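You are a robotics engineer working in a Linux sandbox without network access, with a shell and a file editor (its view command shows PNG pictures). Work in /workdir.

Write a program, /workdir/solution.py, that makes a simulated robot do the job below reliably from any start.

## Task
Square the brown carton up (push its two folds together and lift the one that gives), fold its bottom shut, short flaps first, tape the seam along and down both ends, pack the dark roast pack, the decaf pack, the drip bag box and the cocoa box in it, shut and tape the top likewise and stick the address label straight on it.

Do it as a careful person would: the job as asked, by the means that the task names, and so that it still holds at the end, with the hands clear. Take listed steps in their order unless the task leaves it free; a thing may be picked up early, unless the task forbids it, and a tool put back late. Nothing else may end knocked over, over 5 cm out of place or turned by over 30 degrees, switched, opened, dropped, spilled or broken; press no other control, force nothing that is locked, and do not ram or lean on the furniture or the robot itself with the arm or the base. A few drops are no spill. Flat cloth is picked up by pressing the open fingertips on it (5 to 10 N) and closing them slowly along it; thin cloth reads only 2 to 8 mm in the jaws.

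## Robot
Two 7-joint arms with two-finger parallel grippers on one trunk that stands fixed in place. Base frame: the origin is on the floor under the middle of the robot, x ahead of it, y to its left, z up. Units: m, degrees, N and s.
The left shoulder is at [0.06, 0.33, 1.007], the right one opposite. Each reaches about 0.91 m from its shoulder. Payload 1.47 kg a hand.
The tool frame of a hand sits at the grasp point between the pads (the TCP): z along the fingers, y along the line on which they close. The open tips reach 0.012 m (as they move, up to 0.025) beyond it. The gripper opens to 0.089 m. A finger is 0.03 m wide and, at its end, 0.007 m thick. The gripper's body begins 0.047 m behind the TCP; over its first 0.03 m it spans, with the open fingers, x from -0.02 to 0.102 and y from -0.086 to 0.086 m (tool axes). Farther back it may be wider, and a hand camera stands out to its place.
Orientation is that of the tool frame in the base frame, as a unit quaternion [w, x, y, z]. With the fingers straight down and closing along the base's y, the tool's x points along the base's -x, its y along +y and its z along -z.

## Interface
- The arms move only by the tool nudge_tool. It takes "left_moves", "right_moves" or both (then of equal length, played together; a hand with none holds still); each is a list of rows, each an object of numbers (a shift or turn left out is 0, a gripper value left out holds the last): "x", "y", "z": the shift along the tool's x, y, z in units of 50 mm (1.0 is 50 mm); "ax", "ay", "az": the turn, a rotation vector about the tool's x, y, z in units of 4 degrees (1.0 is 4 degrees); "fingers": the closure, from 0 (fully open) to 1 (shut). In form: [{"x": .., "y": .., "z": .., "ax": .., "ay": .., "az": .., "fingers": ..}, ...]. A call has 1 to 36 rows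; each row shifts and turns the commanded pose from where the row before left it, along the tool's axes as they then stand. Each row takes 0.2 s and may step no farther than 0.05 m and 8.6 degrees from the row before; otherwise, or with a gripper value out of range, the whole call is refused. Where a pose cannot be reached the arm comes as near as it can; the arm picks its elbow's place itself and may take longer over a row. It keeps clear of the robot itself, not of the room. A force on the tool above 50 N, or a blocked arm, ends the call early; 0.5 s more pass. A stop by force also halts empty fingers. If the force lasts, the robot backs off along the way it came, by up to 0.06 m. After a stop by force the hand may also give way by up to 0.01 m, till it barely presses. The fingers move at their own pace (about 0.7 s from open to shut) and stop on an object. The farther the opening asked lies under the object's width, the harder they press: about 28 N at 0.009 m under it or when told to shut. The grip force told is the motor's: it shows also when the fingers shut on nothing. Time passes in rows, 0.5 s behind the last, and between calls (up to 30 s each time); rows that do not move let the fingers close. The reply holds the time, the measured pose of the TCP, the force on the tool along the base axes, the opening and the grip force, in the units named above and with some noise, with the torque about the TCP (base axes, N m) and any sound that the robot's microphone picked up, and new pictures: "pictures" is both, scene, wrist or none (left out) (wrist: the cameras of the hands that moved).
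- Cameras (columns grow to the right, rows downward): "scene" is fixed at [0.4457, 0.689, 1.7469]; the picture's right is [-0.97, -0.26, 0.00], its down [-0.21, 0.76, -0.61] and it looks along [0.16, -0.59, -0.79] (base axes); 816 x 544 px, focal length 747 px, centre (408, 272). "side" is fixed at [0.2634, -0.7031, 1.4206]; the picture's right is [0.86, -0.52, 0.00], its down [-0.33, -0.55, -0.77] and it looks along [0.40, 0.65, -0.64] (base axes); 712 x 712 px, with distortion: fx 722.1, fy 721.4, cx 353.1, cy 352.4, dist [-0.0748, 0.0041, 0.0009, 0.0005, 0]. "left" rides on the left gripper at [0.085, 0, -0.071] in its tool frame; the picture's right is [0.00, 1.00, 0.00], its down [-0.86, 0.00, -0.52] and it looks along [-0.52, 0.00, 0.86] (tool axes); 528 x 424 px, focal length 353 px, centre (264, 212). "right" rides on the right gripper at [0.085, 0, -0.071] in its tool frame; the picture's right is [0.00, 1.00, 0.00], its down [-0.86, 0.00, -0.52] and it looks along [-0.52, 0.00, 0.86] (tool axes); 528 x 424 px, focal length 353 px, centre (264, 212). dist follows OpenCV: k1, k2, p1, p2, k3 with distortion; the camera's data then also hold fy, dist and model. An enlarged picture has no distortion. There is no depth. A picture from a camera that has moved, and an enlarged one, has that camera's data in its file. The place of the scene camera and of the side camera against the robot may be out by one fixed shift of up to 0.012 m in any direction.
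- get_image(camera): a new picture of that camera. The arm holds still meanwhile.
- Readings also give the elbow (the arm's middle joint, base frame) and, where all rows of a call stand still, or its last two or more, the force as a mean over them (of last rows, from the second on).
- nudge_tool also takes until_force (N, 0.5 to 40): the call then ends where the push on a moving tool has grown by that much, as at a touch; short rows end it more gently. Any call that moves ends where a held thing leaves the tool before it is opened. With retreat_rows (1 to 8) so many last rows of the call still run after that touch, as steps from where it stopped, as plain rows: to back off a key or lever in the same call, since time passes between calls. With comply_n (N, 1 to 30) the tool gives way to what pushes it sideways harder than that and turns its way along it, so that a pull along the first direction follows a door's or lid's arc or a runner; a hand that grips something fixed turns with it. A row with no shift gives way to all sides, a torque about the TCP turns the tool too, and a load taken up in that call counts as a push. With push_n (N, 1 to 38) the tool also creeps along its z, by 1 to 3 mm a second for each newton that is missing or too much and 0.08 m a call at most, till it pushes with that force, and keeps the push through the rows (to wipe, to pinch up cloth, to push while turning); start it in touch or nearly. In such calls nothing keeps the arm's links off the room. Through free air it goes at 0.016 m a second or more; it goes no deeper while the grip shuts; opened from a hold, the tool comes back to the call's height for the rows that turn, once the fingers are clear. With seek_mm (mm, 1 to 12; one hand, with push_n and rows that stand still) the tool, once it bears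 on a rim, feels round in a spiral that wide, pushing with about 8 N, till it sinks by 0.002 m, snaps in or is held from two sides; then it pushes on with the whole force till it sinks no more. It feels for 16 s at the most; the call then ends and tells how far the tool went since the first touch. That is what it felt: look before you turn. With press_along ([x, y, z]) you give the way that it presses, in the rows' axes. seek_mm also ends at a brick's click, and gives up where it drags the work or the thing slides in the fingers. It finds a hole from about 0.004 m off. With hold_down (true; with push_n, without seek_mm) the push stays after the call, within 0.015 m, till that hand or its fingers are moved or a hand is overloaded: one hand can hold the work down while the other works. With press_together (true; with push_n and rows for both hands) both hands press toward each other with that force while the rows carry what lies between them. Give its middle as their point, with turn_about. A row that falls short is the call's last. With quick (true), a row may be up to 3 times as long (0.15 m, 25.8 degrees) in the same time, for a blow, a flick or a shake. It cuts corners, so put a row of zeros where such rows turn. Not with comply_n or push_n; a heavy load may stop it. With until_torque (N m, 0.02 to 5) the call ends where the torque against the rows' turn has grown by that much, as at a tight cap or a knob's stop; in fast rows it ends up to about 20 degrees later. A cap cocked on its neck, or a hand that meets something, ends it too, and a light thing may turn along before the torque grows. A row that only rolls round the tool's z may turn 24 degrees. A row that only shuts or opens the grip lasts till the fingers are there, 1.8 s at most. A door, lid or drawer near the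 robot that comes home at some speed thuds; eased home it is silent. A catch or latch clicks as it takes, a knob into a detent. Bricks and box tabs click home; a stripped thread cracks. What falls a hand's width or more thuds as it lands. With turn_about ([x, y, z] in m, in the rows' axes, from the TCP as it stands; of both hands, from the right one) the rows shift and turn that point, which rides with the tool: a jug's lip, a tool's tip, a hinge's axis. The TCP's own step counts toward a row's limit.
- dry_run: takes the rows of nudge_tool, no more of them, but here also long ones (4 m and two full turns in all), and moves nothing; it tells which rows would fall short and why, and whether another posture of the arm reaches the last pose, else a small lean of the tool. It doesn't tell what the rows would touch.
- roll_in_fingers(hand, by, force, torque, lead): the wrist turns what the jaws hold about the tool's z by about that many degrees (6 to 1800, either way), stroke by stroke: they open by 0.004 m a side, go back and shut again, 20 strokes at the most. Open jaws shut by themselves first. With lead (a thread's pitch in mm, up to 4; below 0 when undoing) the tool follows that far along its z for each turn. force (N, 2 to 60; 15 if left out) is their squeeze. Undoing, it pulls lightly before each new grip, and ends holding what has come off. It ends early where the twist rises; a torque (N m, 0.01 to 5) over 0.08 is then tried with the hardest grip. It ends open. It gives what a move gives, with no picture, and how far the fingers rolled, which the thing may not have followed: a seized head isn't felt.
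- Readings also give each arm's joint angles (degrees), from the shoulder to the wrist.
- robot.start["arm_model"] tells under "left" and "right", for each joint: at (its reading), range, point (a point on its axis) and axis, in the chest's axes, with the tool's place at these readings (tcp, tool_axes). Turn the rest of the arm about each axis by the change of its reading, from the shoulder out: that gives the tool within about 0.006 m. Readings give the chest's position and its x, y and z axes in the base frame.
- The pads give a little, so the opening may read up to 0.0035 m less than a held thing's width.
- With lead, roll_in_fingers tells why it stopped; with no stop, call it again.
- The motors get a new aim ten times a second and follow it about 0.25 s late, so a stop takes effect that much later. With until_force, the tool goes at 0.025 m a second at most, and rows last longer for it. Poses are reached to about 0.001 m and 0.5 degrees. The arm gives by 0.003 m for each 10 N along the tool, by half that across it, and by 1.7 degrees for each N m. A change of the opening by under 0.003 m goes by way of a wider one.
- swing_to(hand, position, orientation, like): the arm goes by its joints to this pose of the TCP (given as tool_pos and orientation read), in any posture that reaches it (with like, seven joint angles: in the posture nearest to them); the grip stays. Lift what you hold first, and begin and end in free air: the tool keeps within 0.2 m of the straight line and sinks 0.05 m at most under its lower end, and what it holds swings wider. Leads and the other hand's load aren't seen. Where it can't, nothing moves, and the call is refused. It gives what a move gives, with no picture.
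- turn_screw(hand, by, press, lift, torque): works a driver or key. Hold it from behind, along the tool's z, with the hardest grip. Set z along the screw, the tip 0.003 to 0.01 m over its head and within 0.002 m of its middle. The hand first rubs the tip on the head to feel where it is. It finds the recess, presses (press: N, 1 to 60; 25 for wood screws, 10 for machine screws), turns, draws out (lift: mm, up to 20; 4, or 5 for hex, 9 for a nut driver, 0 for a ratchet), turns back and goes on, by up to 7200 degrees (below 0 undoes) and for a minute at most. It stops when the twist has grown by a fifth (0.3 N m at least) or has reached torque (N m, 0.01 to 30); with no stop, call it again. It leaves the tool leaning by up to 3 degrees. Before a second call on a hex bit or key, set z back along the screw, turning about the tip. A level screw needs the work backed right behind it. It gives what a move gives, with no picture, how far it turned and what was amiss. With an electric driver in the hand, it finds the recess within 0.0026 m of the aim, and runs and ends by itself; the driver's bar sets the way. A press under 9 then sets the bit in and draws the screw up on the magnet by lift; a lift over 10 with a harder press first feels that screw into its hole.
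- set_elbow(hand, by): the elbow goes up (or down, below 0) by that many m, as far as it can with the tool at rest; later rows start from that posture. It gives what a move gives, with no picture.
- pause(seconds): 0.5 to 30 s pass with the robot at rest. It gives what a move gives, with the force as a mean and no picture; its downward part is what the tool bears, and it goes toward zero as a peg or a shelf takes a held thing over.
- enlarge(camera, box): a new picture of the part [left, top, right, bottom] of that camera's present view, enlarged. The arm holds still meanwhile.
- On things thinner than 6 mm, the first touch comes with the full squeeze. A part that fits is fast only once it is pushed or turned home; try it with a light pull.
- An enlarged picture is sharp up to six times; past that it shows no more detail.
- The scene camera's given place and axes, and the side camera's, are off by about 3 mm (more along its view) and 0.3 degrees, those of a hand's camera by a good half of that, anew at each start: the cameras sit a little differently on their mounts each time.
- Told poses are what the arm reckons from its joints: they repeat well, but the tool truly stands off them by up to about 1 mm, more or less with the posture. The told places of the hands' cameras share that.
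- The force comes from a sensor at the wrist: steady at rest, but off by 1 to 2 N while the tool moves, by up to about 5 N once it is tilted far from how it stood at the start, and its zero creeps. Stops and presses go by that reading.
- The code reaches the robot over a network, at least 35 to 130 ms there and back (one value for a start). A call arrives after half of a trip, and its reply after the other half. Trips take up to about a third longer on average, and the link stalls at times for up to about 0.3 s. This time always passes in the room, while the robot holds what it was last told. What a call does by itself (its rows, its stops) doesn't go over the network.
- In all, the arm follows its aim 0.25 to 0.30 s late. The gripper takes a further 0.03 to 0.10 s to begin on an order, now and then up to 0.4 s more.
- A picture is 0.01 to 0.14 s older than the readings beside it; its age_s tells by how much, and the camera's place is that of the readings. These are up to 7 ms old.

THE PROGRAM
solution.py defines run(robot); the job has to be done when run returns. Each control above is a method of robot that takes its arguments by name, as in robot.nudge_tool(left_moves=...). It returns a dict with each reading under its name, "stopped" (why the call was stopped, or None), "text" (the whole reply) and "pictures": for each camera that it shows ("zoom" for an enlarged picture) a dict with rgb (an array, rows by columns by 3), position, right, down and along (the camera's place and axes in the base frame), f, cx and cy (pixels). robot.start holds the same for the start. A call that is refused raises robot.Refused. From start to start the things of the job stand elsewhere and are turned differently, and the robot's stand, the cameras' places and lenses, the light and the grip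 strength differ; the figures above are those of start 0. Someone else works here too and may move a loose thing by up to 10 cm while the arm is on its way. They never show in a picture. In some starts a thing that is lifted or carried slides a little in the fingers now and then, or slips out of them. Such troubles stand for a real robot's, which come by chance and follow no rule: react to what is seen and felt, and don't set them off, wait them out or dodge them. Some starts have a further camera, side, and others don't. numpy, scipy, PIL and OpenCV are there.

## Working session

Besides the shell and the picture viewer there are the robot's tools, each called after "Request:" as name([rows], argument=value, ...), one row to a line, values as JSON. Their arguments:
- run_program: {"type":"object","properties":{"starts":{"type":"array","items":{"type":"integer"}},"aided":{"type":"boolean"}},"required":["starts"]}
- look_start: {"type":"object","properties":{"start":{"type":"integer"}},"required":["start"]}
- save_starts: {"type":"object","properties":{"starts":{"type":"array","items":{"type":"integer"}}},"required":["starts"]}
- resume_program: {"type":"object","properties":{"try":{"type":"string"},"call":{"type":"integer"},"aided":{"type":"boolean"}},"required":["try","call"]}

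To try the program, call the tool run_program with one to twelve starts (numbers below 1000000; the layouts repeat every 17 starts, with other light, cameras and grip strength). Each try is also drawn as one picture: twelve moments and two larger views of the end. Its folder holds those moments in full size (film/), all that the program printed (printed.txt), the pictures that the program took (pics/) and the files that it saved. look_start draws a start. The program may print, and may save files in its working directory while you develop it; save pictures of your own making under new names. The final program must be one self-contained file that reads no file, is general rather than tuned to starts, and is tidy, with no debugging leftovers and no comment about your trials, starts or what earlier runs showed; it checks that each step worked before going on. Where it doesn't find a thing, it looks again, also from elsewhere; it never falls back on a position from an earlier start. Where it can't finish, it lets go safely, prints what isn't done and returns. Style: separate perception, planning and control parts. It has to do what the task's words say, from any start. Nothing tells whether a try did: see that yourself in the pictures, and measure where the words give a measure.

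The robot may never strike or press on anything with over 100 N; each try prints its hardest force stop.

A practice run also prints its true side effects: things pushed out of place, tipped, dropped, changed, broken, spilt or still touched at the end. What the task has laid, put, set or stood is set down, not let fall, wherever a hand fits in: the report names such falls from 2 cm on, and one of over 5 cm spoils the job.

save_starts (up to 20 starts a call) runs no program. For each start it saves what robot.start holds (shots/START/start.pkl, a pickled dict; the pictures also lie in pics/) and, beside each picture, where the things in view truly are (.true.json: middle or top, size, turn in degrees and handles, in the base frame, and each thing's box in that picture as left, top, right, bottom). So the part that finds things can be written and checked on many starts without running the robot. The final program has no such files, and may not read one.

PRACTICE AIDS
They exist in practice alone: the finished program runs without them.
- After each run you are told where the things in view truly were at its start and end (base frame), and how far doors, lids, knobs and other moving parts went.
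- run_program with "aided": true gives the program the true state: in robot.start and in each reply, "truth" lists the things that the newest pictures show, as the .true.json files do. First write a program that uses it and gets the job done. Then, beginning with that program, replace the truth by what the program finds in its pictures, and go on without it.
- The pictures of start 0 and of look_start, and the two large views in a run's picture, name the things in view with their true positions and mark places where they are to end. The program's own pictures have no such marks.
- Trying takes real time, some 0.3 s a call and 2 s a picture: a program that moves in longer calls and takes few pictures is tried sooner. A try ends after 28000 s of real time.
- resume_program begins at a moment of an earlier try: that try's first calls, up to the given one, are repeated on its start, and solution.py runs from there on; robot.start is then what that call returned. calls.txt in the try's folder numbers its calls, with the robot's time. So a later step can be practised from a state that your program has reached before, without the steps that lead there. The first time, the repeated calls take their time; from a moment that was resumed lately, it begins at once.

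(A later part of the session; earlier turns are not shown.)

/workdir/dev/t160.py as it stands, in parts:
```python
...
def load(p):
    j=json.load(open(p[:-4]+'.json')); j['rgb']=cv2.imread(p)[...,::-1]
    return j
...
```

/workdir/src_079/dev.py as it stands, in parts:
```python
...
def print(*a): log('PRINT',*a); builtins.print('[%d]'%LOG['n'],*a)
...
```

View /workdir/v/seams.png

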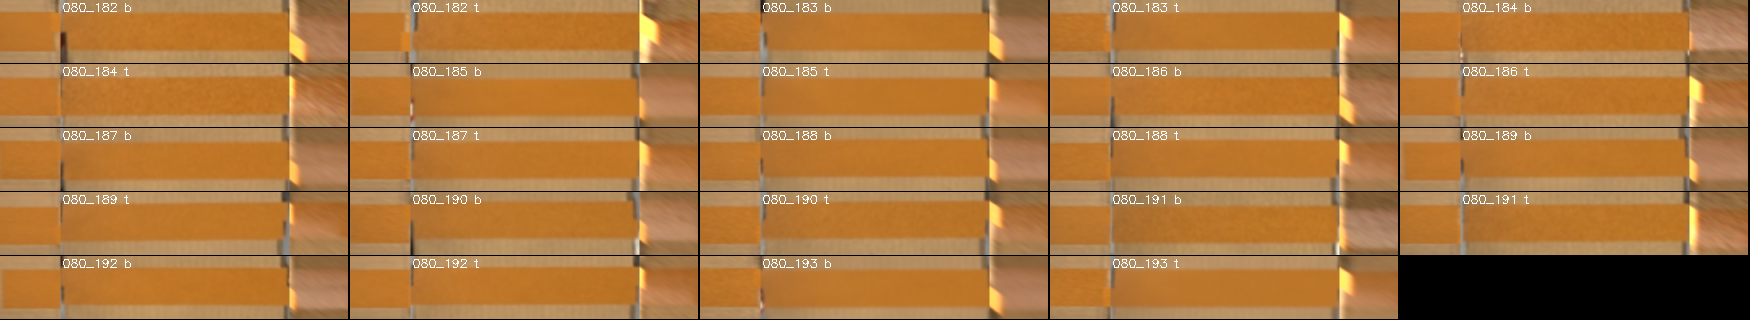

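View /workdir/v/ends.png

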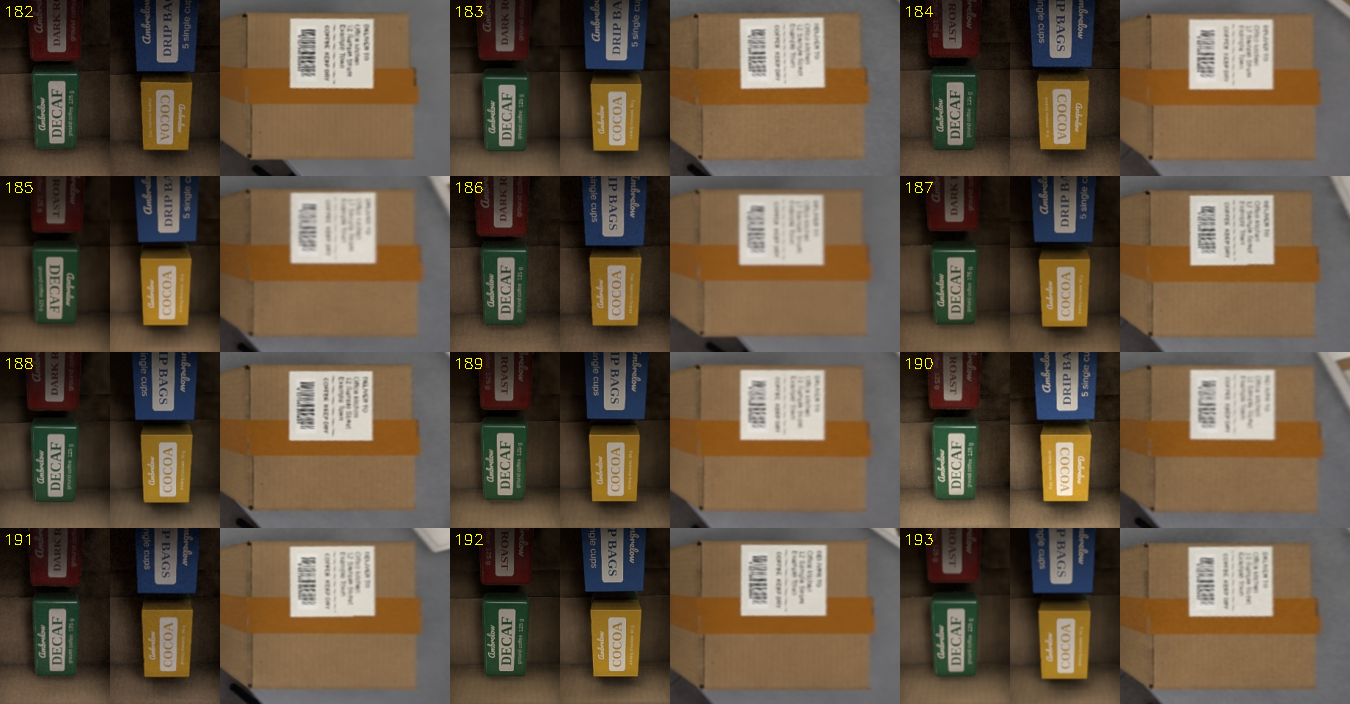

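```bash
cd /workdir; python3 - <<'EOF'
import pickle,cv2,numpy as np
out=pickle.load(open('dev/seams.pkl','rb'))
name,four,*_=[v for k,v in out.items() if '080_start192' in k][-1]
print(name,four)
cv2.imwrite('v/m.png',np.hstack([cv2.resize(cv2.imread(p),(440,353),interpolation=cv2.INTER_AREA) for p in four[1:]]))
EOF
cmp solution.py runs/080_start193/solution.py && cmp solution.py runs/079_start170/solution.py && echo "solution.py = tested file"; grep -nE "open\(|truth|pickle|aided" solution.py
```

```text
top ['runs/080_start192/pics/513_left.png', 'runs/080_start192/pics/514_right.png', 'runs/080_start192/pics/517_left.png', 'runs/080_start192/pics/518_right.png']
solution.py = tested file
```

View /workdir/v/m.png

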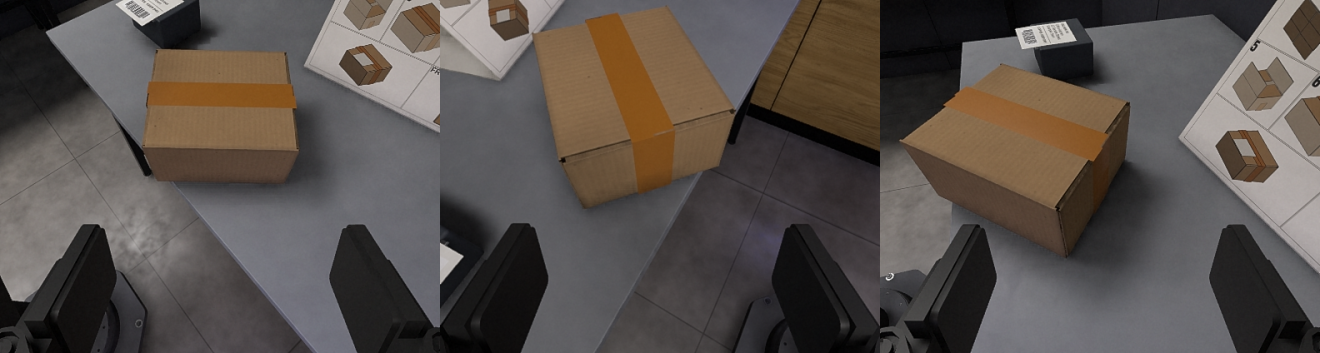

